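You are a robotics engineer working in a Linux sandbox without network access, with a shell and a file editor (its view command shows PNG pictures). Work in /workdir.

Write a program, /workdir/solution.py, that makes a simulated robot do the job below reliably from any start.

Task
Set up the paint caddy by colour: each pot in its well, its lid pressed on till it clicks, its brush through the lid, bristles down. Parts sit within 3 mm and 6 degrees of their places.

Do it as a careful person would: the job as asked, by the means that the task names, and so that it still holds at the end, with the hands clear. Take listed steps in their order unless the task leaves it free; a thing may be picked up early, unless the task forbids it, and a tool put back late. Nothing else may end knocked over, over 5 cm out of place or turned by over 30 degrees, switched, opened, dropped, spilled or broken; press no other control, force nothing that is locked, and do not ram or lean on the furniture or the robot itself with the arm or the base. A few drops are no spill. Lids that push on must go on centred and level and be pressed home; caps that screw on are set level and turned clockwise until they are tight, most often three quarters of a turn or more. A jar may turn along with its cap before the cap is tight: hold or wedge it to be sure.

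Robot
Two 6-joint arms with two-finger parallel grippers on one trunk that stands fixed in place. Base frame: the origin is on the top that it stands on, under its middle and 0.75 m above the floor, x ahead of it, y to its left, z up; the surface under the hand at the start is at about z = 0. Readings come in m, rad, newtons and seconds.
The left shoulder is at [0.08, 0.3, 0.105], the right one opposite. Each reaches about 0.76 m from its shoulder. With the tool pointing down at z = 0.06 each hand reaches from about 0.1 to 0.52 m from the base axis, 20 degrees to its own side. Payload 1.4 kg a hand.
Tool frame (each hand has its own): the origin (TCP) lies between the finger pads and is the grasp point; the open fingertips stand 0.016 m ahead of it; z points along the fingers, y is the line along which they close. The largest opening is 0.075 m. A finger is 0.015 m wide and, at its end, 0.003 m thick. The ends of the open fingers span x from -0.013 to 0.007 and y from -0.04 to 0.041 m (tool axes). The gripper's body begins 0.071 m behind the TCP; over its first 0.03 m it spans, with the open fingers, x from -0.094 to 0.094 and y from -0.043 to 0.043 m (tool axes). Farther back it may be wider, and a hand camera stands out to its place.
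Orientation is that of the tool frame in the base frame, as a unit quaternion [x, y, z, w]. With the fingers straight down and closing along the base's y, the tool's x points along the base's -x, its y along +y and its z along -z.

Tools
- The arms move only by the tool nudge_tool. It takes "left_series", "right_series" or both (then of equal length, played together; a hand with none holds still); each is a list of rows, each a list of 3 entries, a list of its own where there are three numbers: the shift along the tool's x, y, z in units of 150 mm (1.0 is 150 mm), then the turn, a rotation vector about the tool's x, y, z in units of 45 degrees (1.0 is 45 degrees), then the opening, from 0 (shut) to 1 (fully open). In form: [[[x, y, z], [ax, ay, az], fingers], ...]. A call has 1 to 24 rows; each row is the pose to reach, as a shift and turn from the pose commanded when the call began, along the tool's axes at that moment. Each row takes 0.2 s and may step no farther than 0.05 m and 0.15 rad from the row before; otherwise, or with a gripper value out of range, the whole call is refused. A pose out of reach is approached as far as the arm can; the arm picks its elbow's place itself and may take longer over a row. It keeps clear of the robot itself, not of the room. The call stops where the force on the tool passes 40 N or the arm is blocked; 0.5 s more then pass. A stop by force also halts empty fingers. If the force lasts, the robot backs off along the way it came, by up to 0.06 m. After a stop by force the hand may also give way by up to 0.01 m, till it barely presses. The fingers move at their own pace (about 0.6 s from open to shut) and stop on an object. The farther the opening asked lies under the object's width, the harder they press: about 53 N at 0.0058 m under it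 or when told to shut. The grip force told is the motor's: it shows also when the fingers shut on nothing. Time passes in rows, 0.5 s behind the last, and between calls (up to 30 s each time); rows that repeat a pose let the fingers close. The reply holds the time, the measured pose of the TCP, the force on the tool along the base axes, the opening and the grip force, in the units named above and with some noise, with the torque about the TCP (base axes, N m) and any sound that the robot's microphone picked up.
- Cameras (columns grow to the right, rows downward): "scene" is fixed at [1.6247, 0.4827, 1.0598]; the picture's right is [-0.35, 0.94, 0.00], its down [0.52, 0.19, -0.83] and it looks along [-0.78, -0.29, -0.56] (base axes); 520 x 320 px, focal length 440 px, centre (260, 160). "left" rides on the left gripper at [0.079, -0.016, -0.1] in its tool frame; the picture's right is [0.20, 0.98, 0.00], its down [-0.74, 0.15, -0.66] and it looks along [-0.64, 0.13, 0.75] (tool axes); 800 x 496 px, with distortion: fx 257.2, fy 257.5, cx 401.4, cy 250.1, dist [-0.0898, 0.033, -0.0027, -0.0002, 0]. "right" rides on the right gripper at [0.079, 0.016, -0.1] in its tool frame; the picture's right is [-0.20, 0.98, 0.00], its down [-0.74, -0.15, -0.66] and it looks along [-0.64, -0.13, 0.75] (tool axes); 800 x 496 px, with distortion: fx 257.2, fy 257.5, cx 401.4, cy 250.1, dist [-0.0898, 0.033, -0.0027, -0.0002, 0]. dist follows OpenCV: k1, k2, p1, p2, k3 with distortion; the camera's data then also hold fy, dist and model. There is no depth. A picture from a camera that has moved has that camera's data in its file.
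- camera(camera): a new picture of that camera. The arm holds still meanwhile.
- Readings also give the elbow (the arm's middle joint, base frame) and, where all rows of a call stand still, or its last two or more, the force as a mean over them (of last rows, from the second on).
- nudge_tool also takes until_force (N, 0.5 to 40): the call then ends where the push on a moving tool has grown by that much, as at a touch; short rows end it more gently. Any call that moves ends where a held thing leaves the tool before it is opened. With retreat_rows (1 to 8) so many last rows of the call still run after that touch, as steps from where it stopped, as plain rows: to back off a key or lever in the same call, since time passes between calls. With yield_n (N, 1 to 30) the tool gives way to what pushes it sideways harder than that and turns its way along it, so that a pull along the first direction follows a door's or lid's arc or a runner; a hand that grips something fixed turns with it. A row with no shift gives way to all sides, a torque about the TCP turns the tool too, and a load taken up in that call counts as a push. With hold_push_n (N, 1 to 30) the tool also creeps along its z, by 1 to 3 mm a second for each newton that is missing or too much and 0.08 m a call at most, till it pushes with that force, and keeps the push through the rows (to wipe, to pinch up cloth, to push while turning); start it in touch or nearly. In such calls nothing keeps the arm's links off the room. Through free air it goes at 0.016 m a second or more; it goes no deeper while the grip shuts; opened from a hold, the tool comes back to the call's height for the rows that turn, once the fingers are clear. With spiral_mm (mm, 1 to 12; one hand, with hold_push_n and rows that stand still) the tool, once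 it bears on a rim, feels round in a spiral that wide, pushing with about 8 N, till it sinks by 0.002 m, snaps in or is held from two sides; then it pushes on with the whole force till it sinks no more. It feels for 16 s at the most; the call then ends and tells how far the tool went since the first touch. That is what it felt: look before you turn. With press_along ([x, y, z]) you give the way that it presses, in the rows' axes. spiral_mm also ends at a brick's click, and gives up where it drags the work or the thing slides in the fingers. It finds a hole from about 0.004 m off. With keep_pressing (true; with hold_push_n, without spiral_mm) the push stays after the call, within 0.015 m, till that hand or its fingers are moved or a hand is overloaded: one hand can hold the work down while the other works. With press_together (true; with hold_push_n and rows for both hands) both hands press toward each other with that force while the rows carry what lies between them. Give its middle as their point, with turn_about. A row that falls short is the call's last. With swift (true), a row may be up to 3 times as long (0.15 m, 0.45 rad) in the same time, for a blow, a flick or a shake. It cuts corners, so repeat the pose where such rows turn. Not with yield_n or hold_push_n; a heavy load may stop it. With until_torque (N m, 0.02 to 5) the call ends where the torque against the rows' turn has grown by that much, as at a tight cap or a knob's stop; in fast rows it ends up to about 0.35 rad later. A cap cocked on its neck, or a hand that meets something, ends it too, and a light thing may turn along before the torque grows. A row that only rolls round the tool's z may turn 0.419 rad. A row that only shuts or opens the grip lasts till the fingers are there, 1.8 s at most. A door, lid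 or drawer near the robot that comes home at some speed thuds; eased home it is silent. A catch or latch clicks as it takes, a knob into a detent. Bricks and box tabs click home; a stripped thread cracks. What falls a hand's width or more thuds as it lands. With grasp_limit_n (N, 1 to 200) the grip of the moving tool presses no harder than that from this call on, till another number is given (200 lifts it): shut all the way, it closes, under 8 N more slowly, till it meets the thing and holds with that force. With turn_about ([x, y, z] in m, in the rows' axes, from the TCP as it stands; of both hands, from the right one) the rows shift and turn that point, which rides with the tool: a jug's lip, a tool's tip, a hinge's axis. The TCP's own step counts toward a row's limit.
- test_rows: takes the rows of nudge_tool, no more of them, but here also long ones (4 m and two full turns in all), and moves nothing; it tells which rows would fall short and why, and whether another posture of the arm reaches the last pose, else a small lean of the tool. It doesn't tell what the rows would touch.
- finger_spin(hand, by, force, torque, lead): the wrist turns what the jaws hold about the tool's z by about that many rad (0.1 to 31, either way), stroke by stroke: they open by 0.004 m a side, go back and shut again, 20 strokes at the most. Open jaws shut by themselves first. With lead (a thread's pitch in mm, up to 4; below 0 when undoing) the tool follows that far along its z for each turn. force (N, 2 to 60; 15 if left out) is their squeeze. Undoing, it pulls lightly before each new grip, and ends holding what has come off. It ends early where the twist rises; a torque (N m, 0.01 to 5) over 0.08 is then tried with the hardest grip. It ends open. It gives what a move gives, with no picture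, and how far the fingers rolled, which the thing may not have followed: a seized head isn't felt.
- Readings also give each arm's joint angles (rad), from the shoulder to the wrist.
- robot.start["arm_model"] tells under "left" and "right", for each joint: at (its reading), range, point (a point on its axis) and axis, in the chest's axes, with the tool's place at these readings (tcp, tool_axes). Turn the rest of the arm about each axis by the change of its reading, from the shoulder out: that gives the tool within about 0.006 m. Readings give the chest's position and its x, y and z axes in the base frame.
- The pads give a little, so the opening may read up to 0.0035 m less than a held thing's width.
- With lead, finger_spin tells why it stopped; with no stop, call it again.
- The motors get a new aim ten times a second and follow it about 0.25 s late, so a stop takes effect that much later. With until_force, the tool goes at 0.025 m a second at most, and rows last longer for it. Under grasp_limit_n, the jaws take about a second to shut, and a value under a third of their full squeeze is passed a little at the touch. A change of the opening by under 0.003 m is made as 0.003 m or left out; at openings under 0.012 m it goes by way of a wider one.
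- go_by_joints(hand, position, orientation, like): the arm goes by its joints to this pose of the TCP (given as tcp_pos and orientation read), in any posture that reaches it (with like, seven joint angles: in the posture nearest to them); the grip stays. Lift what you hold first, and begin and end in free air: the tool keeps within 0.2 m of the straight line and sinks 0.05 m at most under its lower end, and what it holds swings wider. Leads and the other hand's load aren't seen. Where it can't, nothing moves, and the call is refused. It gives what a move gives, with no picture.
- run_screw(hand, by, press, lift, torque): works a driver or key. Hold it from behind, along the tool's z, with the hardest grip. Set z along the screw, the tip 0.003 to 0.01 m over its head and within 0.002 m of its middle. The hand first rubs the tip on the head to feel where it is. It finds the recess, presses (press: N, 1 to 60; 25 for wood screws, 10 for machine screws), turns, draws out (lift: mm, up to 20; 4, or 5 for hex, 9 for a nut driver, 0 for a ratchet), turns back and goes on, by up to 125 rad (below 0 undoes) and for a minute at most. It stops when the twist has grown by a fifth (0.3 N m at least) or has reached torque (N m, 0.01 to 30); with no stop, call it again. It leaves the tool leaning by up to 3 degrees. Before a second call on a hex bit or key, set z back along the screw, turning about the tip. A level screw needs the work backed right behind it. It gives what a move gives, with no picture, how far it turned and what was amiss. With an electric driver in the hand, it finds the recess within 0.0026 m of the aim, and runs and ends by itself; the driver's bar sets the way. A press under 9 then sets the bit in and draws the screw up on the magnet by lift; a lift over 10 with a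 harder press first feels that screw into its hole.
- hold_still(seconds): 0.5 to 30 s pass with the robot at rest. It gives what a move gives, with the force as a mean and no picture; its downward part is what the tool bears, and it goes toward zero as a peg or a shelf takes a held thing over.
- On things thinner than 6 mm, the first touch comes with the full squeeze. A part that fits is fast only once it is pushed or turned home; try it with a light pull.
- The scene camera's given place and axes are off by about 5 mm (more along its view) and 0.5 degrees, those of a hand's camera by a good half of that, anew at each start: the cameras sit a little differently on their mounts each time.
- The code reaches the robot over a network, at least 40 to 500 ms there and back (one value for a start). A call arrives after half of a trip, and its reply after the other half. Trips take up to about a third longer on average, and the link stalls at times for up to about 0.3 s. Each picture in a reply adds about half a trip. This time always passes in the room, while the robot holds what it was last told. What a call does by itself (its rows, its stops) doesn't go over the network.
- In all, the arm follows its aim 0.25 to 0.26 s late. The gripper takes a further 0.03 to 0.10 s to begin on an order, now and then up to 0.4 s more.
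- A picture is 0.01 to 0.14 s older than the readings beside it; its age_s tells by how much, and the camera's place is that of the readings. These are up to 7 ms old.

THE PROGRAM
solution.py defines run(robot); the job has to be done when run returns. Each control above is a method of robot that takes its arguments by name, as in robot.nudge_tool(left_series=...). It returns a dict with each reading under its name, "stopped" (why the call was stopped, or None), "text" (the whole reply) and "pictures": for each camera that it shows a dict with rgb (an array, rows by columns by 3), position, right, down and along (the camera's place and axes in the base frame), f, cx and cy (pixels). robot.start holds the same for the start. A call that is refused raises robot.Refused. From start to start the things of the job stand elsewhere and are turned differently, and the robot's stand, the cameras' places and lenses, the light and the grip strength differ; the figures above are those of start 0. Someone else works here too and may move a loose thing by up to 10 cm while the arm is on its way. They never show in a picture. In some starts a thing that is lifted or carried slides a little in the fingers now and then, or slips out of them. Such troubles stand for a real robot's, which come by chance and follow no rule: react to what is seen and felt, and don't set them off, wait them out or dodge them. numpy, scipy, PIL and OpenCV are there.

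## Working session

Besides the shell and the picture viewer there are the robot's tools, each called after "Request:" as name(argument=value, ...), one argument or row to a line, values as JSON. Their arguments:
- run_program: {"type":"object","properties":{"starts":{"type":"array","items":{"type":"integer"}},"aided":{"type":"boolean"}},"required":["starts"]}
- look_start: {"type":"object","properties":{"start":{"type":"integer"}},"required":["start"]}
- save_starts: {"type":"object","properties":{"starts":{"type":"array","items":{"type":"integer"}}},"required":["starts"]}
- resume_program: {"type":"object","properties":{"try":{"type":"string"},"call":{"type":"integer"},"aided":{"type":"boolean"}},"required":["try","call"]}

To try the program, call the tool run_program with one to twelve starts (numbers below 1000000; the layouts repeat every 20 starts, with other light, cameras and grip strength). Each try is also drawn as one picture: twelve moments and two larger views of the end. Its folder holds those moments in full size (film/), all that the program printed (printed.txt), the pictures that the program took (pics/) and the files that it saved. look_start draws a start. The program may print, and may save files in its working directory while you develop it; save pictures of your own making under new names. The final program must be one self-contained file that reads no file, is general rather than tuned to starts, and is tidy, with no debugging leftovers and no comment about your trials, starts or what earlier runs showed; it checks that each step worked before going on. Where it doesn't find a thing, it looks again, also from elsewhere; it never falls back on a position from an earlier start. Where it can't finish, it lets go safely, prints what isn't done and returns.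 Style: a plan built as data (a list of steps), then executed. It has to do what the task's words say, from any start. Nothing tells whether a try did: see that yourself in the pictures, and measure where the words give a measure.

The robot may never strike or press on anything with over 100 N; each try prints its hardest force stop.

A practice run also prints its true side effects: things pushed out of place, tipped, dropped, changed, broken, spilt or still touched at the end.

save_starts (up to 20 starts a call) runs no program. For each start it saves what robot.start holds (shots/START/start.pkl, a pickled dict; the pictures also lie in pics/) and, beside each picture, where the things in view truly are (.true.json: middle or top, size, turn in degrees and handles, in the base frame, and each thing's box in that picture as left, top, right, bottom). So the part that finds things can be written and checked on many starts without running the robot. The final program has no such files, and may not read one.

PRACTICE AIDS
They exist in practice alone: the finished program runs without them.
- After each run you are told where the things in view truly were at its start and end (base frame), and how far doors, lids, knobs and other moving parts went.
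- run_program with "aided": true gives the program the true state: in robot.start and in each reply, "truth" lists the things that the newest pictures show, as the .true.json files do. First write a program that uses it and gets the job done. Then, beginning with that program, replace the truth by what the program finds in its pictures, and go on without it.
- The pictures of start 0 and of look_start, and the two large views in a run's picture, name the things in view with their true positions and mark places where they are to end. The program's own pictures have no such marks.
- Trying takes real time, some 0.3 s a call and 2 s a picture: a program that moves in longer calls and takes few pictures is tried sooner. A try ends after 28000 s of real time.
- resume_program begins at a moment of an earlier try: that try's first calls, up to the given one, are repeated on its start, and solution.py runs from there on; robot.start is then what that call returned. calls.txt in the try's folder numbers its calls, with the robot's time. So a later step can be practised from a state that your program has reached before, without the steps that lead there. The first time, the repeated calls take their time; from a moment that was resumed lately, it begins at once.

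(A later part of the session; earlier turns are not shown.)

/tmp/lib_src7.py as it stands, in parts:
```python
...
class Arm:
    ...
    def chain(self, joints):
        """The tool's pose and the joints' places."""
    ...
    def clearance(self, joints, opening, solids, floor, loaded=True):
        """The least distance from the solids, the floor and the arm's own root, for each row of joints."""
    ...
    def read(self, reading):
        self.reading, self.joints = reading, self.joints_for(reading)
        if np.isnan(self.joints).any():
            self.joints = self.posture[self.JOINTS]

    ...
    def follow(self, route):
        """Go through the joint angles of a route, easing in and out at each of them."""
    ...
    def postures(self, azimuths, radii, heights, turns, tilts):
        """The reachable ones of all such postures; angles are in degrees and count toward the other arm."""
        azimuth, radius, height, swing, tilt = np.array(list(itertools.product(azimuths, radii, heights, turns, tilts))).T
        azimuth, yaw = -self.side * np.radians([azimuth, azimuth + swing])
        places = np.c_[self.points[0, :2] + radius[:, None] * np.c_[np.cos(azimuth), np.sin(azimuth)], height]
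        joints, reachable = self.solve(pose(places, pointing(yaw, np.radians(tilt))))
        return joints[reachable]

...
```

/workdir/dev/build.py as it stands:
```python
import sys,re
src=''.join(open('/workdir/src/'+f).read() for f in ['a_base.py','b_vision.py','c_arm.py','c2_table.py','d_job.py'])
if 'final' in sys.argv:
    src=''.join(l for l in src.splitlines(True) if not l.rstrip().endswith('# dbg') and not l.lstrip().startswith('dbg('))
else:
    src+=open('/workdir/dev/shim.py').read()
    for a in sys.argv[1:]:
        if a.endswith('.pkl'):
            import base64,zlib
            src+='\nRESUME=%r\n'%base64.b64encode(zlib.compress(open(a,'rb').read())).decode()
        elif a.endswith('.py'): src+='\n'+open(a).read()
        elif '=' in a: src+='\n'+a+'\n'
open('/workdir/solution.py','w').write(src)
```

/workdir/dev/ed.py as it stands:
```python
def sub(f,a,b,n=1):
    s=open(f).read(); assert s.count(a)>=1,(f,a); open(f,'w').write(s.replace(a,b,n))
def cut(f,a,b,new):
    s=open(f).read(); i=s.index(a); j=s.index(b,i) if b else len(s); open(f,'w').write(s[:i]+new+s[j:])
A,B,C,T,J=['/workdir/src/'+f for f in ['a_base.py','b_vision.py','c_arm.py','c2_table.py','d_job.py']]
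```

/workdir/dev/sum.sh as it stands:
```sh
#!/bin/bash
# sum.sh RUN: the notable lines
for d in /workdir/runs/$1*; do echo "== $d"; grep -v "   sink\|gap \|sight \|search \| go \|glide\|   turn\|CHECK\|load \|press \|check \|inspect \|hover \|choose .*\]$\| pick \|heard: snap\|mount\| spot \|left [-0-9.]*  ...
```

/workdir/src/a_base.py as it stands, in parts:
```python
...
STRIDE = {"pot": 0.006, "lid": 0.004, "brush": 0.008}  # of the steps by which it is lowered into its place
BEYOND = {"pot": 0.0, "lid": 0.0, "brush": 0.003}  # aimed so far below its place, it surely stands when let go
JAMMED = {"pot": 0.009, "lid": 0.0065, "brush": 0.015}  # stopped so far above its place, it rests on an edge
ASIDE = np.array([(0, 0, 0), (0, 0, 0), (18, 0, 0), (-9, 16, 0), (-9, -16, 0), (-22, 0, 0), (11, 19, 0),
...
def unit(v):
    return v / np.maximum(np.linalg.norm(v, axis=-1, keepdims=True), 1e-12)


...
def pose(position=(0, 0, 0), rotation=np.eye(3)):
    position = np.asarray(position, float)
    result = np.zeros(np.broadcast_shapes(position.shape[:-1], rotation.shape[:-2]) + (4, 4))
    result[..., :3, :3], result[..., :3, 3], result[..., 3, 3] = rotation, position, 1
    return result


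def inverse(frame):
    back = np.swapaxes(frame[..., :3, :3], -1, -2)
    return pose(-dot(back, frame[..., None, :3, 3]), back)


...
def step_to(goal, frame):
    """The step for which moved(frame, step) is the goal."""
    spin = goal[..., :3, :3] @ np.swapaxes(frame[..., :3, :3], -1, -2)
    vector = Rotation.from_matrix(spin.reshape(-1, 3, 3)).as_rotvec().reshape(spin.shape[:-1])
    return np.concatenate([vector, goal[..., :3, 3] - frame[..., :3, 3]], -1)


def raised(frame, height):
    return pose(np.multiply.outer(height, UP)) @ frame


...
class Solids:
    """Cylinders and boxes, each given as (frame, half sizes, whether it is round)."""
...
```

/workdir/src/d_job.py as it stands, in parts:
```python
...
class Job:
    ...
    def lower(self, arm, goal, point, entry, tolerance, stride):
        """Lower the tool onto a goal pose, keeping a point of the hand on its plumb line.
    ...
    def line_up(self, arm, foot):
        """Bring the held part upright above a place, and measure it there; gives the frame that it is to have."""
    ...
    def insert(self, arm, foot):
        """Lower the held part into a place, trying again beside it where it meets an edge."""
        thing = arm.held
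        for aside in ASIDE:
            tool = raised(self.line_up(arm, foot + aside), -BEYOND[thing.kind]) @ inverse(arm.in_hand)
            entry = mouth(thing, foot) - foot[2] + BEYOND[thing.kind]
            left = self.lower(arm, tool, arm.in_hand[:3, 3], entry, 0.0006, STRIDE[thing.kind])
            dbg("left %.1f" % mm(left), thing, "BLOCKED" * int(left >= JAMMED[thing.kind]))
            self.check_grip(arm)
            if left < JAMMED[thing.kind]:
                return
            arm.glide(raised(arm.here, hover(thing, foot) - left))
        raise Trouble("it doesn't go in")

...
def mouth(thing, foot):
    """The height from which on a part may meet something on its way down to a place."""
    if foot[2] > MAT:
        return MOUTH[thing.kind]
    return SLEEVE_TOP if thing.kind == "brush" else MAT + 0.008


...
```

```bash
cd /workdir; ls runs/010_start18/film; for s in 1 6 11; do bash dev/sum.sh 010_start$s 170 | head -30; done
```

```text
00_0s.png
01_64s.png
02_152s.png
03_236s.png
04_379s.png
05_723s.png
06_891s.png
07_1219s.png
08_1503s.png
09_1855s.png
10_2535s.png
11_2691s.png
== /workdir/runs/010_start1
[27 p10 63s] caddy [388.  -82.5  37. ] ax[0. 0.] ['purple', 'blue', 'green', 'yellow', 'orange', 'red'] [array([ 31.4,  13.1, -16. , -15.9,  28.4,  -2.9, -17.3,  31.5,   
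[420 p53 532s] placed orange brush False home True TRUE mid [432. -76.  96.] tilt 5 mine-true [ 0.6 -6.7 -1.5]
[420 p53 532s] find orange brush
orange brush: it isn't where it was
[424 p55 539s] TROUBLE None
[425 p55 540s] find orange brush
[494 p62 618s] placed red brush True home False TRUE mid [432.  13.  96.] tilt 5 mine-true [-0.4 -9.9 -0.3]
[591 p71 708s] placed blue brush True home False TRUE mid [343. -74.  96.] tilt 5 mine-true [-1.9 -7.8 -0.2]
[656 p77 770s] placed green brush True home False TRUE mid [344.  12.  96.] tilt 4 mine-true [-0.4 -7.2 -0.2]
The caddy is set up.
real 1744 cpu 75
== /workdir/runs/010_start11
[27 p10 67s] caddy [384.3 -75.3  37. ] ax[0. 0.] ['purple', 'blue', 'green', 'yellow', 'orange', 'red'] [array([-10.5,  12.6,  -2.1,  30.9,   4. ,  23.4, -12.2,  62.4,  1
[27 p10 67s] find purple pot
[29 p11 76s] find purple pot
[33 p12 87s] find purple pot
[37 p13 98s] find yellow lid
[40 p14 107s] find yellow lid
[42 p15 112s] find yellow lid
[48 p17 131s] MOVED yellow pot [517.  285.8  29.6] -> [492.7 285.3   3.2] ax[21.5 -0.5]
[238 p38 373s] REPLY nudge_tool stopped in row 6 (right hand): the held thing left the tool; the commanded pose is now the measured one ['stopped in row 6 (right hand): t
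orange lid: the right arm was stopped: stopped in row 6 (right hand): the held thing left the tool; the commanded pose is now the measured one
[238 p38 373s] TROUBLE None
[240 p38 375s] find orange lid
[243 p39 379s] MOVED orange lid [ 466.4 -384.5   71.1] -> [ 466.8 -385.5    9. ] ax[0. 0.]
[355 p50 526s] left 10.9 blue lid BLOCKED
[394 p54 572s] left 13.7 green lid BLOCKED
[477 p62 663s] placed orange brush True home False TRUE mid [431. -75.  96.] tilt 5 mine-true [-5.2 -1.5 -0.3]
[532 p68 727s] placed red brush True home False TRUE mid [432.  15.  96.] tilt 5 mine-true [-6.2 -0.5 -0.3]
== /workdir/runs/010_start6
[27 p10 71s] caddy [400.6 -78.7  37. ] ax[0. 0.] ['red', 'orange', 'yellow', 'green', 'blue', 'purple'] [array([  3.8,  13.9, -22.7, -37.3,  -7. ,  33. ,  -0.2,  33.6,   
[27 p10 71s] find purple pot
[29 p11 80s] find purple pot
[31 p12 84s] find purple pot
[39 p14 110s] MOVED yellow pot [540.6 226.5  28.2] -> [519.7 221.    1.7] ax[18.4 -0.4]
[403 p54 636s] placed yellow brush True home False TRUE mid [ 432. -165.   96.] tilt 2 mine-true [10.9 -3.5 -0.1]
The caddy is set up.
real 1821 cpu 70
== /workdir/runs/010_start11
[27 p10 67s] caddy [384.3 -75.3  37. ] ax[0. 0.] ['purple', 'blue', 'green', 'yellow', 'orange', 'red'] [array([-10.5,  12.6,  -2.1,  30.9,   4. ,  23.4, -12.2,  62.4,  1
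[27 p10 67s] find purple pot
[29 p11 76s] find purple pot
[33 p12 87s] find purple pot
[37 p13 98s] find yellow lid
[40 p14 107s] find yellow lid
[42 p15 112s] find yellow lid
[48 p17 131s] MOVED yellow pot [517.  285.8  29.6] -> [492.7 285.3   3.2] ax[21.5 -0.5]
[238 p38 373s] REPLY nudge_tool stopped in row 6 (right hand): the held thing left the tool; the commanded pose is now the measured one ['stopped in row 6 (right hand): t
orange lid: the right arm was stopped: stopped in row 6 (right hand): the held thing left the tool; the commanded pose is now the measured one
[238 p38 373s] TROUBLE None
[240 p38 375s] find orange lid
[243 p39 379s] MOVED orange lid [ 466.4 -384.5   71.1] -> [ 466.8 -385.5    9. ] ax[0. 0.]
[355 p50 526s] left 10.9 blue lid BLOCKED
[394 p54 572s] left 13.7 green lid BLOCKED
[477 p62 663s] placed orange brush True home False TRUE mid [431. -75.  96.] tilt 5 mine-true [-5.2 -1.5 -0.3]
[532 p68 727s] placed red brush True home False TRUE mid [432.  15.  96.] tilt 5 mine-true [-6.2 -0.5 -0.3]
[619 p77 824s] placed blue brush True home False TRUE mid [345. -75.  96.] tilt 4 mine-true [-6.3 -1.3 -0.2]
The caddy is set up.
real 1911 cpu 84
```

```bash
cd /workdir; for s in 1 11 6; do echo == $s; grep -B7 -A5 "left [-0-9.]* [a-z]* brush" runs/010_start$s/printed.txt | grep "sink [0-3]\.\|check\|placed\|left" | sed 's/^\[[0-9]* //; s/mine-true.*//' | cut -c1-110; done | head -150
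```

```text
== 1
p49 496s]    sink 2.7 [0.3 0.1 2.8] [ 0.8 -2.6 -2.3] [2.2 0.5 0.9]
p49 496s]    sink 0.0 [1.  0.3 0.8] [ 2.9 -4.3 -1.9] [1.7 0.2 0.3]
p49 496s] left 0.8 yellow brush 
p50 499s] check yellow brush [ 0.  -0.6 -0.1] ax[ 0.2 -0.2] <62 s1.00 c0.81>
p50 499s] placed yellow brush True home True TRUE mid [ 435. -164.   96.] tilt 0 
p52 525s]    sink 2.2 [0.3 0.4 2.3] [ 5.7 -4.2 -2.7] [2.6 0.9 1.1]
p52 526s]    sink 0.0 [0.8 0.4 1.9] [ 6.6 -7.9 -3.1] [2.5 1.6 1.9]
p52 527s]    sink 0.0 [1.2 0.8 1.8] [  9.6 -11.7  -2.5] [2.5 1.6 1.6]
p52 528s]    sink 0.0 [1.  1.2 1.6] [  9.6 -11.7  -2.5] [2.4 0.7 3.1]
p52 528s]    sink 0.0 [1.3 0.4 1.7] [ 10.7 -15.9  -2.4] [-0.6  0.   1.1]
p52 529s]    sink 0.0 [1.1 0.8 1.5] [ 10.7 -16.   -2.4] [ 0.  -0.1  1.5]
p52 529s] left 1.5 orange brush 
p53 532s] check orange brush [ 0.1  1.5 -0. ] ax[-0.1 -2. ] <28 s0.44 c0.82>
p53 532s] placed orange brush False home True TRUE mid [432. -76.  96.] tilt 5 
p58 580s]    sink 2.3 [0.9 0.7 3.1] [-1.2 -5.5 -2.9] [1.6 1.7 1.5]
p58 580s]    sink 0.0 [0.9 0.6 2.3] [  2.3 -11.1  -2.4] [1.5 1.9 2.7]
p58 581s]    sink 0.0 [1.  0.7 2.1] [  5.1 -14.3  -2.3] [1.2 0.9 1.7]
p58 582s]    sink 0.0 [1.2 0.5 1.8] [  5.6 -14.2  -4.1] [0.9 0.7 2.2]
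p58 583s]    sink 0.0 [0.9 0.7 1.5] [  3.2 -14.8  -2.8] [-0.8 -0.5  1.1]
p58 583s]    sink 0.0 [1.2 0.6 1.7] [  5.7 -16.7  -2. ] [1.5 0.4 3. ]
p58 583s] left 1.7 orange brush 
p59 586s] check orange brush [-0.4  0.6 -0.1] ax[ 0.4 -0.2] <63 s1.00 c0.82>
p59 586s] placed orange brush True home True TRUE mid [436. -73.  96.] tilt 1 
p61 612s]    sink 0.5 [1.  0.7 2.5] [-0.9 -6.2  4.4] [1.5 0.3 2. ]
p61 612s]    sink 0.0 [0.7 0.7 2.7] [  3.7 -14.1   5.2] [1.4 2.9 2.2]
p61 613s]    sink 0.0 [0.2 1.1 2.9] [  3.7 -14.1   5.2] [2.3 2.3 2.8]
p61 614s]    sink 0.0 [0.9 0.7 2.5] [  6.3 -15.9   6.1] [0.4 2.  3.3]
p61 615s]    sink 0.0 [1.  0.8 2.3] [  6.9 -17.7   5.9] [1.2 2.2 5.1]
p61 615s]    sink 0.0 [1.1 0.8 2.1] [  9.8 -20.6   6. ] [-1.1  0.9  3.3]
p61 615s] left 2.1 red brush 
p62 618s] check red brush [ 2.8  2.3 -0. ] ax[-3.3 -3.2] <62 s0.98 c0.82>
p62 618s] placed red brush True home False TRUE mid [432.  13.  96.] tilt 5 
p64 639s]    sink 1.2 [0.4 1.  3. ] [-2.1 -8.6 -2.3] [3.  3.  0.9]
p64 640s]    sink 0.0 [1.1 0.6 2.5] [ -0.  -12.5  -4. ] [1.6 1.6 3.5]
p64 640s]    sink 0.0 [0.2 1.  2.2] [ -0.  -12.6  -4. ] [1.1 0.6 3.2]
p64 641s]    sink 0.0 [1.5 0.2 2.4] [  3.6 -15.3  -5.6] [1.3 1.2 2. ]
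p64 642s]    sink 0.0 [0.8 1.2 2.5] [  5.5 -17.4  -2.9] [1.2 0.5 2.3]
p64 643s]    sink 0.0 [1.3 0.2 1.8] [  6.8 -18.9  -4.9] [0.7 1.6 2.5]
p64 643s] left 1.8 red brush 
p65 645s] check red brush [ 0.2  1.1 -0.1] ax[-0.1 -1.3] <65 s1.00 c0.84>
p65 645s] placed red brush True home True TRUE mid [436.  14.  96.] tilt 1 
p67 670s]    sink 0.5 [1.3 0.5 1.9] [ 4.5 -6.5 -1. ] [1.6 0.7 1.6]
p67 671s]    sink 0.0 [1.3 0.6 1.6] [  8.5 -11.6  -4.7] [-0.3 -0.2  1.3]
p67 672s]    sink 0.0 [1.  0.8 1.5] [  8.  -11.8  -2.8] [-0.9 -0.4 -0.1]
p67 672s]    sink 0.0 [1.3 0.5 1.5] [  8.2 -12.2  -2.4] [0.8 0.4 3.8]
p67 673s]    sink 0.0 [1.  0.4 1.3] [  8.5 -14.1  -2.6] [ 0.3 -0.8  2. ]
p67 674s]    sink 0.0 [1.2 0.2 1.3] [  8.8 -16.   -2.7] [1.  0.1 4.3]
p67 674s] left 1.3 purple brush 
p68 677s] check purple brush [-0.1 -0.6 -0. ] ax[0.2 0.6] <63 s1.00 c0.82>
p68 677s] placed purple brush True home True TRUE mid [ 348. -162.   96.] tilt 0 
p70 702s]    sink 2.3 [-0.5  0.   2.4] [-1.3 -1.8 -1.8] [0.9 1.3 1.4]
p70 702s]    sink 0.0 [1.4 0.5 1.8] [ 0.9 -7.1 -4.2] [1.4 1.3 1.3]
p70 703s]    sink 0.0 [0.3 2.  1.8] [ 3.3 -6.9  2.8] [0.1 1.1 1.7]
p70 704s]    sink 0.0 [1.1 0.9 1.9] [  5.5 -10.2  -1.2] [1.3 1.8 4.8]
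p70 705s]    sink 0.0 [0.7 1.  1.8] [ 4.9 -8.4 -1. ] [0.8 1.3 3.6]
p70 705s]    sink 0.0 [1.1 0.7 1.6] [  9.4 -15.5  -0.8] [-0.2  1.4  3.3]
p70 705s] left 1.6 blue brush 
p71 708s] check blue brush [3.3 1.6 0. ] ax[-4.7 -1.2] <37 s0.84 c0.57>
p71 708s] placed blue brush True home False TRUE mid [343. -74.  96.] tilt 5 
p73 732s]    sink 0.0 [1.2 1.3 3. ] [ 3.9 -7.8 -3.6] [1.5 1.6 3.2]
p73 732s]    sink 0.0 [0.1 1.9 2.7] [ 11.4 -12.1  -2.2] [-0.2  0.1  1. ]
p73 733s]    sink 0.0 [1.  1.  2.8] [ 13.1 -15.5  -4.4] [0.7 1.8 4.3]
p73 734s]    sink 0.0 [1.  1.  2.6] [ 13.1 -15.5  -4.4] [-0.5  0.3  6.5]
p73 734s] left 2.6 blue brush 
p74 737s] check blue brush [-0.2  0.4 -0.1] ax[0.1 0. ] <61 s1.00 c0.79>
p74 737s] placed blue brush True home True TRUE mid [347. -73.  96.] tilt 1 
p76 764s]    sink 0.0 [0.9 0.8 3.1] [ 10.7 -11.2  -1.9] [2.6 2.8 2.2]
p76 764s]    sink 0.0 [0.6 1.5 2.9] [ 13.4 -12.8  -0.9] [1.5 2.  5. ]
p76 765s]    sink 0.0 [1.2 0.9 2.7] [ 18.8 -19.5  -2.5] [0.2 0.8 4.4]
p76 766s]    sink 0.0 [1.5 1.2 2.7] [ 21.8 -20.3  -4. ] [1.  1.5 5.1]
p76 767s]    sink 0.0 [0.1 1.9 2.1] [ 23.4 -22.4   0.5] [-1.  -0.2  2. ]
p76 767s]    sink 0.0 [1.5 1.  2.1] [ 23.5 -24.4  -3.8] [ 0.1 -0.2  2. ]
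p76 767s] left 2.1 green brush 
p77 770s] check green brush [ 1.5  3.7 -0. ] ax[-2.4 -3.9] <61 s1.00 c0.79>
p77 770s] placed green brush True home False TRUE mid [344.  12.  96.] tilt 4 
p79 794s]    sink 3.8 [0.1 0.4 3.9] [-0.5 -4.5 -3.9] [ 0.1 -0.3 -0.9]
p79 794s]    sink 0.0 [0.5 0.8 3.4] [ 2.9 -7.8 -3.2] [ 0.6  0.6 -0.2]
p79 795s]    sink 0.0 [0.5 1.5 3.2] [  6.3 -11.2  -2.5] [2.2 0.9 4.6]
p79 796s]    sink 0.0 [1.5 0.5 2.8] [  7.6 -12.7  -4.5] [-0.3 -1.6  1. ]
p79 797s]    sink 0.0 [0.2 1.8 3. ] [  9.8 -14.6  -1.7] [0.3 0.8 5.2]
p79 798s]    sink 0.0 [1.3 1.1 2.8] [ 14.2 -18.9  -3.8] [1.7 0.1 6.1]
p79 798s] left 2.8 green brush 
p80 800s] check green brush [-0.7  0.8 -0.1] ax[ 0.3 -0. ] <63 s1.00 c0.82>
p80 800s] placed green brush True home True TRUE mid [347.  15.  96.] tilt 1 
== 11
p58 624s]    sink 0.0 [-0.1  0.8 -0.6] [-0.5 -5.2 -1.5] [1.4 0.1 1.3]
p58 624s] left -0.6 yellow brush 
p59 627s] check yellow brush [ 0.6  1.1 -0.1] ax[-0.9 -0. ] <63 s1.00 c0.82>
p59 627s] placed yellow brush True home True TRUE mid [ 433. -162.   96.] tilt 0 
p61 657s]    sink 0.0 [0.2 0.4 1.5] [ 2.4 -4.  -7.5] [2.1 1.1 0. ]
p61 658s]    sink 0.0 [0.6 0.7 1.4] [ 5.4 -7.8 -6.8] [0.8 2.  1.1]
p61 659s]    sink 0.0 [1.2 0.6 1.3] [ 5.9 -9.6 -7. ] [1.4 2.1 2.7]
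p61 659s]    sink 0.0 [1.4 1.  1.2] [  8.9 -13.3  -6.3] [1.2 1.1 2.2]
p61 660s]    sink 0.0 [1.5 1.  1.1] [ 10.5 -16.9  -8.5] [1.8 1.2 1.7]
p61 660s] left 1.1 orange brush 
p62 663s] check orange brush [3.6 2.6 0.1] ax[-4.6 -3. ] <61 s1.00 c0.79>
p62 663s] placed orange brush True home False TRUE mid [431. -75.  96.] tilt 5 
p64 685s]    sink 0.0 [0.5 0.5 1.6] [-3.3  2.  -4.7] [2.4 1.2 0.4]
p64 686s]    sink 0.0 [0.8 0.7 1.4] [-2.8  0.2 -4.9] [1.9 1.3 4.3]
p64 686s] left 1.4 orange brush 
p65 688s] check orange brush [-0.2  0.7 -0.1] ax[ 0.1 -0.1] <63 s1.00 c0.82>
p65 688s] placed orange brush True home True TRUE mid [436. -73.  96.] tilt 0 
p67 722s]    sink 0.0 [ 0.4 -0.4  1.8] [-4.  -4.7 -0.6] [ 2.  -2.2  1.9]
p67 722s]    sink 0.0 [ 0.1 -1.1  1.7] [-7.1 -8.3 -1.4] [ 1.8 -2.8  2.3]
p67 723s]    sink 0.0 [ 1.1 -0.6  1.4] [-12.9 -14.9   1.8] [ 1.6 -2.5  3.2]
p67 724s]    sink 0.0 [ 0.6 -0.5  0.9] [-12.9 -14.9   1.8] [-1.7  0.5 -1. ]
p67 724s] left 0.9 red brush 
p68 727s] sight left <61 s1.00 c0.16> off [ 2.   5.6  3.   0.8  2.  -2.5]
p68 727s] check red brush [ 4.8 -0.5  0.1] ax[-5.4  1.6] <63 s1.00 c0.82>
p68 727s] placed red brush True home False TRUE mid [432.  15.  96.] tilt 5 
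p70 749s]    sink 0.0 [ 1.1 -1.3  1.3] [-5.5 -5.5 -1.5] [ 1.6 -2.6  2.7]
p70 750s]    sink 0.0 [ 1.2 -1.   0.9] [-6.7 -7.1  0.5] [-0.6  0.2  1.3]
p70 750s] left 0.9 red brush 
p71 753s] sight left <53 s0.98 c0.14> off [-0.6  8.   3.5  1.2  1.5 -1.3]
p71 753s] check red brush [ 0.9  0.8 -0.1] ax[-0.2  0.5] <65 s1.00 c0.84>
p71 753s] placed red brush True home True TRUE mid [437.  14.  96.] tilt 0 
p73 786s]    sink 0.0 [0.4 0.4 1.1] [  2.2  -1.6 -10.8] [0.9 0.3 1. ]
p73 786s] left 1.1 purple brush 
p74 789s] check purple brush [ 0.3 -0.9 -0. ] ax[-0.  -0.1] <62 s0.98 c0.82>
p74 789s] placed purple brush True home True TRUE mid [ 347. -164.   96.] tilt 0 
p76 817s]    sink 0.7 [-0.2  0.7  2.2] [ 5.4 -1.8 -5. ] [1.3 1.3 2.5]
p76 818s]    sink 0.0 [0.5 0.5 1.9] [ 7.9 -7.6 -6.8] [-0.5  0.7  0.6]
p76 818s]    sink 0.0 [0.4 0.6 2. ] [10.3 -8.8 -6.5] [0.8 0.8 3.1]
p76 819s]    sink 0.0 [0.3 0.7 1.9] [ 12.8 -10.   -6.2] [0.8 0.3 4.6]
p76 820s]    sink 0.0 [1.2 0.7 1.6] [ 14.8 -15.9  -6.2] [-0.3  0.2  1.9]
p76 821s]    sink 0.0 [1.2 0.7 1.7] [ 15.3 -15.8  -8. ] [0.2 1.5 5.1]
p76 821s] left 1.7 blue brush 
p77 824s] check blue brush [ 2.5  1.4 -0. ] ax[-3.1 -1.8] <60 s1.00 c0.77>
p77 824s] placed blue brush True home False TRUE mid [345. -75.  96.] tilt 4 
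p79 849s]    sink 1.2 [1.1 0.8 3.2] [ 1.7 -2.9 -6.6] [1.5 2.2 3. ]
p79 850s]    sink 0.0 [1.3 1.1 2.9] [ 5.  -8.4 -4.3] [0.7 1.6 3.4]
p79 851s]    sink 0.0 [0.9 1.4 2.7] [  7.7 -10.1  -3.4] [ 1.5 -0.2  4.3]
p79 852s]    sink 0.0 [1.1 0.5 2.5] [ 11.2 -12.9  -5.1] [-1.6 -0.2  3.8]
p79 852s]    sink 0.0 [1.2 0.9 2.4] [ 14.5 -16.4  -4.5] [-0.5 -0.5  5.1]
p79 853s]    sink 0.0 [0.9 1.1 2.5] [ 15.7 -20.1  -4.8] [-0.9 -0.4  6.1]
p79 854s]    sink 0.0 [1.3 0.9 2.3] [ 20.1 -25.2  -6.2] [-0.3  0.6  7.8]
p79 854s] left 2.3 blue brush 
p80 857s] check blue brush [-0.6  0.1 -0. ] ax[0.8 0.1] <63 s1.00 c0.82>
p80 857s] placed blue brush True home True TRUE mid [348. -73.  96.] tilt 0 
p82 886s]    sink 1.4 [-1.  -1.   2.3] [ 1.8 -5.3  4.8] [0.2 1.1 1. ]
p82 887s]    sink 0.0 [0.4 0.1 2.2] [ 5.2 -8.6  5.5] [1.1 1.1 1.7]
p82 888s]    sink 0.0 [0.7 0.6 2.3] [  8.6 -11.9   6.3] [1.  1.1 6.2]
p82 888s]    sink 0.0 [1.4 1.6 2. ] [ 13.5 -14.    6.8] [1.6 2.2 5.5]
p82 889s]    sink 0.0 [1.1 1.3 1.8] [ 13.3 -16.8   5. ] [ 0.3 -1.7  0.9]
p82 890s]    sink 0.0 [1.  1.5 2. ] [ 14.5 -16.3   7.3] [1.2 0.5 4.8]
p82 891s]    sink 0.0 [1.  1.4 1.7] [ 19.1 -17.1   8.8] [-1.7 -0.3  1.7]
p82 891s] left 1.7 green brush 
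p83 894s] check green brush [-1.3  0.6 -0. ] ax[ 1.3 -0.1] <63 s1.00 c0.82>
p83 894s] placed green brush True home True TRUE mid [347.  15.  96.] tilt 1 
```

```bash
cd /workdir; (python3 dev/replay.py 10_1 own >/dev/null; python3 dev/replay.py 10_6 own > /dev/null) & python3 dev/replay.py 10_11 own >/dev/null; wait; python3 - <<'E'
import cv2,glob,numpy as np
ims=[]
for run,ns in (('010_start1',(49,52,61,70)),('010_start11',(58,61,67,76))):
    for n in ns:
        f=glob.glob(f'/workdir/runs/{run}/pics/{n:03d}_*.png')
        if not f: print(run,n,sorted(glob.glob(f'/workdir/runs/{run}/pics/*png'))[n+2]); f=[sorted(glob.glob(f'/workdir/runs/{run}/pics/*png'))[n+2]]
        im=cv2.imread(f[0])[30:330,355:455]; ims.append(cv2.resize(im,None,fx=2,fy=3,interpolation=cv2.INTER_CUBIC))
cv2.imwrite('v.png',np.hstack(ims))
E
```

```text
010_start1 49 /workdir/runs/010_start1/pics/414_right.png
010_start1 52 /workdir/runs/010_start1/pics/443_right.png
010_start1 61 /workdir/runs/010_start1/pics/520_right.png
010_start11 58 /workdir/runs/010_start11/pics/473_right.png
010_start11 61 /workdir/runs/010_start11/pics/502_right.png
010_start11 67 /workdir/runs/010_start11/pics/563_left.png
010_start11 76 /workdir/runs/010_start11/pics/649_right.png
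```

View /workdir/v.png

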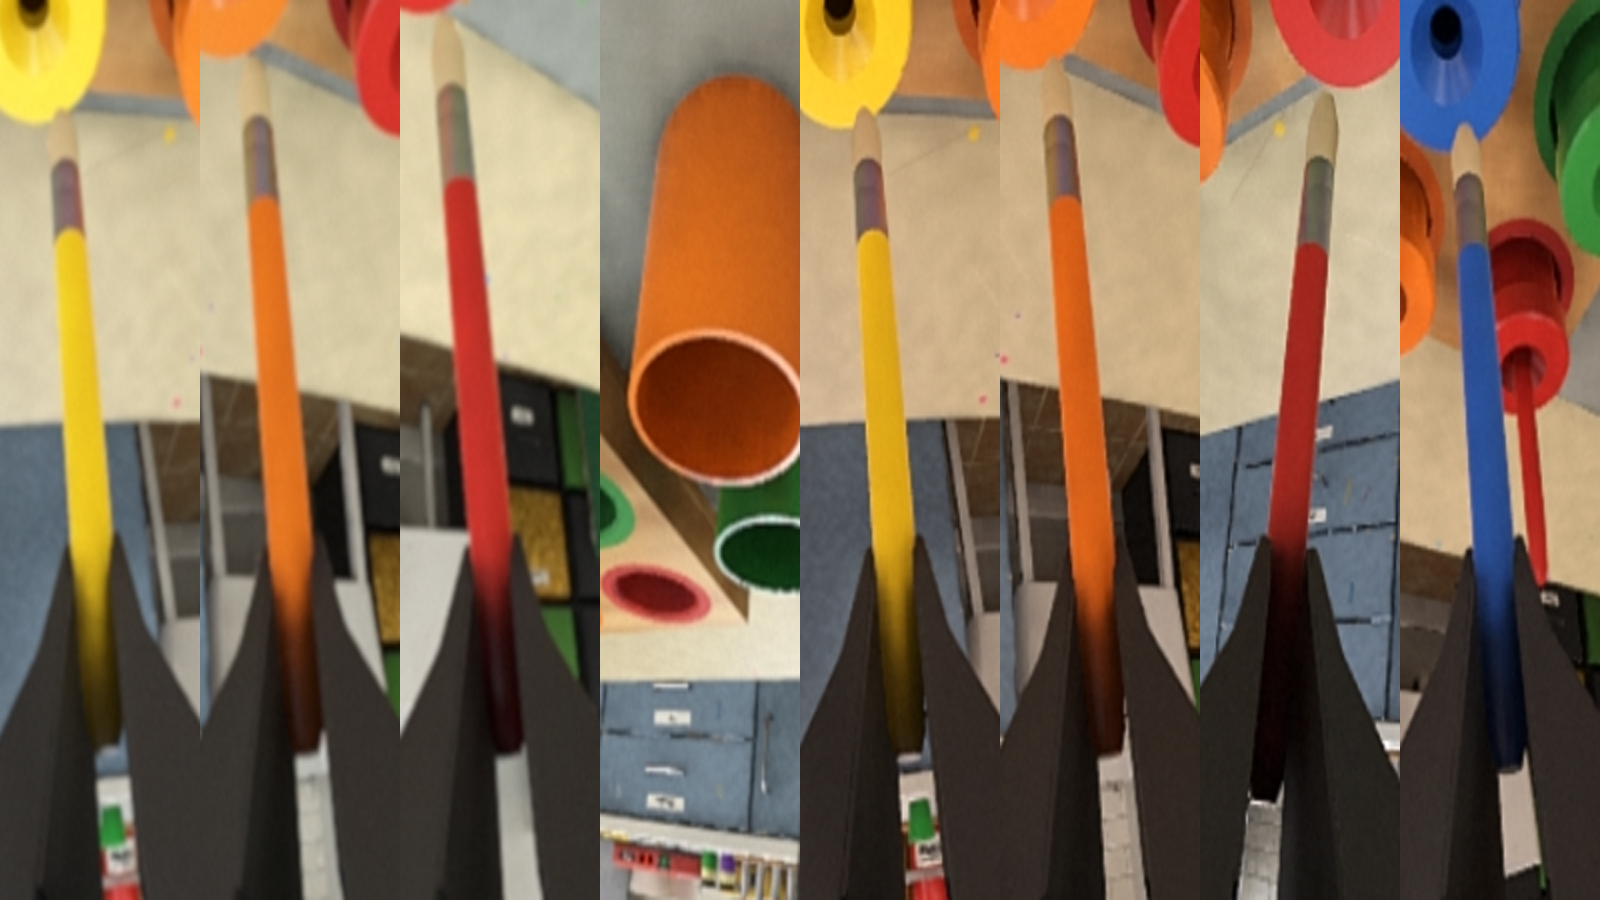

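```bash
cd /workdir; python3 - <<'E'
import pickle,numpy as np
for run,idx in (('010_start11',(236,237,238)),('010_start18',(1267,1268,359,360,1380))):
    start,log=pickle.load(open(f'runs/{run}/log.pkl','rb'))
    for i in idx:
        n,k,r=log[i-1]
        rows=k.get('left_series') or k.get('right_series'); h='left' if 'left_series' in k else 'right'
        print(run,i,n,len(rows or []),rows and np.round(rows[-1][0],3)*150,r[h+'_tcp_pos'],r[h+'_finger_gap'],r[h+'_joint angles'],r['time'],r.get('heard'))
        print('   ',[l for l in r['text'].splitlines() if not l.startswith(('time','left_','right_','chest','truth'))])
E
grep -c "load " runs/010*/printed.txt; grep "load " runs/010*/printed.txt | awk -F'slip' '{print $2" "$1}' | python3 -c "
import sys,re
for l in sys.stdin:
    v=[float(x) for x in re.findall(r'-?\d+\.\d*',l.split(']')[0])]
    if (max(map(abs,v[:3]))>45 or max(map(abs,v[3:]))>3) and 'yellow lid' not in l: print(l.strip()[:190])"
```

```text
010_start11 236 nudge_tool 1 [ 2.25 -0.15  5.1 ] [0.4701, -0.3868, 0.0292] 0.075 [-0.218, 0.456, 0.0, 1.646, 0.689, 1.566, 0.073] 369.4 None
    ["right joints allow a turn about the tool's z of: [1.92, -2.094]"]
010_start11 237 nudge_tool 1 [0. 0. 0.] [0.4702, -0.3867, 0.0282] 0.0557 [-0.218, 0.459, 0.0, 1.644, 0.689, 1.567, 0.077] 370.9 None
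    ["right joints allow a turn about the tool's z of: [1.92, -2.094]"]
010_start11 238 nudge_tool 6 [-26.7    3.45 -76.35] [0.469, -0.3859, 0.0843] 0.0 [-0.218, 0.433, 0.0, 1.452, 0.93, 1.566, 0.077] 372.6 None
    ["right joints allow a turn about the tool's z of: [1.92, -2.094]", 'stopped in row 6 (right hand): the held thing left the tool; the commanded pose is now the measured one']
010_start18 1267 nudge_tool 1 [0. 0. 0.] [0.4014, 0.3119, 0.0311] 0.0549 [-0.054, 0.213, 0.0, 1.957, 0.733, 1.728, 0.857] 1680.2 None
    ["left joints allow a turn about the tool's z of: [3.142, -1.222]"]
010_start18 1268 nudge_tool 6 [-21.3  -4.5 -77.1] [0.3998, 0.3114, 0.1027] 0.0 [-0.054, 0.157, 0.0, 1.731, 1.025, 1.728, 0.857] 1682.3 None
    ["left joints allow a turn about the tool's z of: [3.142, -1.222]", 'stopped in row 6 (left hand): the held thing left the tool; the commanded pose is now the measured one']
010_start18 359 nudge_tool 1 [0.75 0.15 1.8 ] [0.213, 0.204, 0.0876] 0.0543 [0.52, -0.482, 0.0, 2.33, 0.988, 1.529, 0.009] 535.5 None
    ["left joints allow a turn about the tool's z of: [2.269, -2.269]"]
010_start18 360 nudge_tool 4 [19.65  1.2  10.2 ] [0.2122, 0.204, 0.0863] 0.0543 [0.52, -0.48, 0.0, 2.334, 0.986, 1.527, 0.007] 537.0 None
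    ["left hand out of reach, approached as far as the arm can: row 4 (row 4: the arm would meet the robot's body; short by 0.004 m and 0.017 rad)", "left joints allow a turn about the tool's z of: [0.0, -2.094]"]
010_start18 1380 nudge_tool 1 [-3.   2.7  2.7] [0.2176, 0.222, 0.0999] 0.0557 [-0.464, -0.422, 0.0, 2.55, 1.197, 0.857, 1.248] 1818.8 None
    ["left hand out of reach, approached as far as the arm can: row 1 (row 1: the arm would meet the robot's body; short by 0.005 m and 0.017 rad)", "left joints allow a turn about the tool's z of: [1.571, 0.0]"]
runs/010_start1/printed.txt:24
runs/010_start11/printed.txt:23
runs/010_start18/printed.txt:321
runs/010_start6/printed.txt:24
[-7.7 27.2  4.5 -0.3 -0.4 -3.6] runs/010_start1/printed.txt:[572 p70 692s] load blue brush <79 s1.00 c0.68> swell -0.10
[ 0.2 47.9 -0.1 -0.5  0.1 -0.2] runs/010_start11/printed.txt:[161 p30 276s] load blue pot <58 s1.00 c0.64> swell -0.01
[ 6.7 48.3 -1.5 -0.1  0.1  0.4] runs/010_start11/printed.txt:[358 p51 528s] load blue lid <43 s1.00 c0.61> swell 0.01
[-4.9 22.2  2.8 -0.  -0.3 -3.8] runs/010_start11/printed.txt:[600 p76 807s] load blue brush <78 s0.99 c0.68> swell 0.02
[ 0.4  6.5 -0.1 -0.5  0.1 -4. ] runs/010_start18/printed.txt:[50 p16 112s] load green pot <56 s1.00 c0.62> swell -0.00
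[ 0.3 16.7 -0.1 -0.5  0.2 -3.4] runs/010_start18/printed.txt:[74 p19 142s] load blue pot <50 s0.98 c0.57> swell 0.01
[-0.4 36.7  0.3 -1.4 -0.1  4.9] runs/010_start18/printed.txt:[178 p31 280s] load yellow pot <66 s0.99 c0.74> swell -0.11
```

```bash
cd /workdir; cat dev/show.py; python3 dev/show.py 10_18 50 51 54 56; python3 - <<'E'
import pickle,numpy as np
start,log=pickle.load(open('runs/010_start18/log.pkl','rb'))
k=0
for i,(n,kw,r) in enumerate(log):
    if n=='camera':
        k+=1
        if k in (50,51,54,55,60,67,72,128,134,174,289):
            print(k,i+1,[(t['centre'],t['tilt']) for t in r['truth'] if 'pot' in t['name'] and t['centre'][1]>.15 and t['centre'][0]<.27])
E
```

```text
"""show.py RUN|ov n n n ...: montage of numbered pictures -> v.png"""
import sys,glob,os,cv2,numpy as np
ns=[int(a) for a in sys.argv[2:] if a.isdigit()]
if sys.argv[1]=='ov': ims=[cv2.imread(f'/tmp/ov/p{n:03d}.png')[:,300:1300] for n in ns]
else:
    run=glob.glob("/workdir/runs/%03d_start%s"%(int(sys.argv[1].split("_")[0]),(sys.argv[1].split("_")+["*"])[1]))[0]
    pics=sorted((f for f in glob.glob(run+'/pics/*.png') if not os.path.basename(f).startswith('000')),key=lambda f:int(os.path.basename(f).split('_')[0]))
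    ims=[cv2.imread(pics[n-1])[:340] for n in ns]
    if 'zoom' in sys.argv: ims=[cv2.resize(i[:310,200:600],None,fx=2,fy=2,interpolation=cv2.INTER_CUBIC) for i in ims]
for n,i in zip(ns,ims): cv2.putText(i,str(n),(5,i.shape[0]-8),0,.8,(255,255,255),2)
if len(ims)%2 and len(ims)>1: ims.append(0*ims[0])
cv2.imwrite('/workdir/v.png',np.vstack([np.hstack(ims[i:i+2]) for i in range(0,len(ims),2)]))
50 350 [([0.216, 0.213, 0.045], 0)]
51 363 [([0.225, 0.216, 0.054], 49)]
54 387 [([0.225, 0.216, 0.054], 49)]
55 396 [([0.225, 0.216, 0.054], 50)]
60 425 [([0.224, 0.216, 0.054], 52)]
67 465 [([0.224, 0.216, 0.054], 57)]
72 501 [([0.223, 0.216, 0.054], 58)]
128 1000 [([0.222, 0.216, 0.055], 63)]
134 1029 [([0.223, 0.216, 0.054], 60)]
174 1286 [([0.223, 0.216, 0.054], 61)]
289 2029 [([0.223, 0.219, 0.054], 47)]
```

View /workdir/v.png

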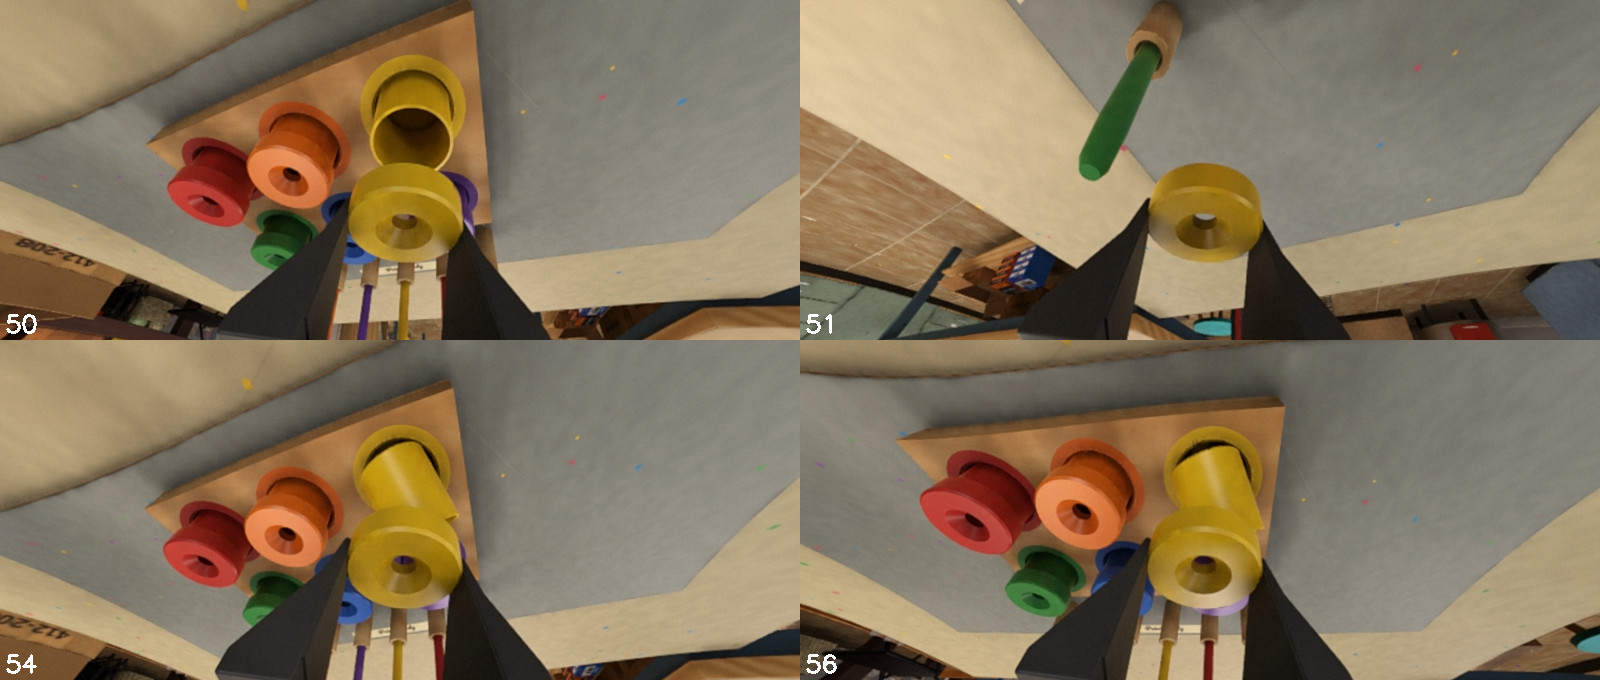

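```bash
cd /workdir; cat > dev/x_self.py <<'E'
def _run(robot):
    job=Job(robot); rng=np.random.default_rng(1); out=[]
    for arm in job.arms:
        arm.follow([arm.joints, arm.postures([0],[0.27],[0.21],[0],[22])[0]])
        J=arm.postures(range(-30,91,30),np.arange(.10,.24,.01),np.arange(.03,.28,.02),range(-90,91,15),range(5,46,10))
        c=arm.clearance(J,.075,Solids([(pose((5,5,5)),(.01,.01,.01),True)]),-1)
        J=J[(c>-.02)&(c<.04)]; J=J[rng.permutation(len(J))[:170 if arm.name=='left' else 40]]
        for q in J:
            via=arm.chain(q)[0].copy(); d=unit((via[:3,3]-arm.points[0])*(1,1,0)); via[:3,3]+=d*.07
            part=np.array([via,arm.chain(q)[0]])
            steps=step_to(inverse(arm.command)@part,np.eye(4))
            rows=[[(s[3:]/.15).tolist(),(s[:3]/(np.pi/4)).tolist(),1.0] for s in steps]
            try: r=robot._r.test_rows(**{arm.name+'_series':rows}); out.append((arm.name,q,r['text']))
            except robot.Refused as e: out.append((arm.name,q,'REFUSED '+str(e)))
    _pickle.dump(out,open('self.pkl','wb')); print(out[0],out[1],out[2])
E
python3 - <<'E'
exec(open('/workdir/dev/ed.py').read())
sub(A,'''BEYOND = {"pot": 0.0, "lid": 0.0, "brush": 0.003}  # aimed so far below its place, it surely stands when let go
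JAMMED = {"pot": 0.009, "lid": 0.0065, "brush": 0.015}''','''JAMMED = {"pot": 0.009, "lid": 0.0065, "brush": 0.012}''')
sub(J,'''            tool = raised(self.line_up(arm, foot + aside), -BEYOND[thing.kind]) @ inverse(arm.in_hand)
            entry = mouth(thing, foot) - foot[2] + BEYOND[thing.kind]
            left = self.lower(arm, tool, arm.in_hand[:3, 3], entry, 0.0006, STRIDE[thing.kind])
''','''            tool = self.line_up(arm, foot + aside) @ inverse(arm.in_hand)
            left = self.lower(arm, tool, arm.in_hand[:3, 3], mouth(thing, foot) - foot[2], 0.0006, STRIDE[thing.kind])
''')
E
python3 dev/build.py dev/x_self.py
```

```text
(no output)
```

Request:
run_program(
  starts=[0],
  aided=true,
)

```text
start 0: the program ran to its end; ended at 108 s after 214 calls; force stops 0; side effects: none; picture: runs/011_start0/film.png
truly, at the start (base frame, m): non-spill pot middle [0.386, 0.325, 0.037], turned -76.0 degrees; stubby brush middle [0.25, -0.1, 0.084], turned 0.0 degrees; non-spill pot middle [0.199, 0.204, 0.037], turned -172.0 degrees; stubby brush middle [0.25, 0.05, 0.084], turned 0.0 degrees; non-spill pot middle [0.483, 0.292, 0.037], turned -147.0 degrees; stubby brush middle [0.25, -0.05, 0.084], turned 0.0 degrees; non-spill pot middle [0.357, 0.168, 0.037], turned 119.0 degrees; stubby brush middle [0.25, -0.15, 0.084], turned 0.0 degrees; non-spill pot middle [0.481, 0.172, 0.037], turned 15.0 degrees; stubby brush middle [0.25, 0.1, 0.084], turned 0.0 degrees; non-spill pot middle [0.309, 0.364, 0.037], turned 2.0 degrees; stubby brush middle [0.25, 0.0, 0.084], turned 0.0 degrees; funnel lid middle [0.373, -0.23, 0.017], turned 0.0 degrees; funnel lid middle [0.466, -0.361, 0.017], turned 45.0 degrees; funnel lid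 middle [0.208, -0.299, 0.017], turned 116.0 degrees; funnel lid middle [0.461, -0.23, 0.017], turned 0.0 degrees
truly, at the end (base frame, m): non-spill pot middle [0.386, 0.325, 0.037], turned -76.0 degrees; stubby brush middle [0.25, -0.1, 0.084], turned 0.0 degrees; non-spill pot middle [0.199, 0.204, 0.037], turned -172.0 degrees; stubby brush middle [0.25, 0.05, 0.084], turned 0.0 degrees; non-spill pot middle [0.483, 0.292, 0.037], turned -147.0 degrees; stubby brush middle [0.25, -0.05, 0.084], turned 0.0 degrees; non-spill pot middle [0.357, 0.168, 0.037], turned 119.0 degrees; stubby brush middle [0.25, -0.15, 0.084], turned 0.0 degrees; non-spill pot middle [0.481, 0.172, 0.037], turned 15.0 degrees; stubby brush middle [0.25, 0.1, 0.084], turned 0.0 degrees; non-spill pot middle [0.309, 0.364, 0.037], turned 2.0 degrees; stubby brush middle [0.25, 0.0, 0.084], turned 0.0 degrees; funnel lid middle [0.373, -0.23, 0.017], turned 0.0 degrees; funnel lid middle [0.466, -0.361, 0.017], turned 45.0 degrees; funnel lid middle [0.208, -0.299, 0.017], turned 116.0 degrees; funnel lid middle [0.461, -0.23, 0.017], turned 0.0 degrees
('left', array([ 1. , -0.5,  2.5,  0.7,  1.4, -0.3]), 'every row is in reach') ('left', array([ 1.5, -0.6,  2.4,  1.3,  1.6,  0.2]), 'every row is in reach') ('left', array([ 1.6, -1. ,  2.3,  1.3,  1.6, -0. ]), 'every row is in reach')
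real 172 cpu 24
```

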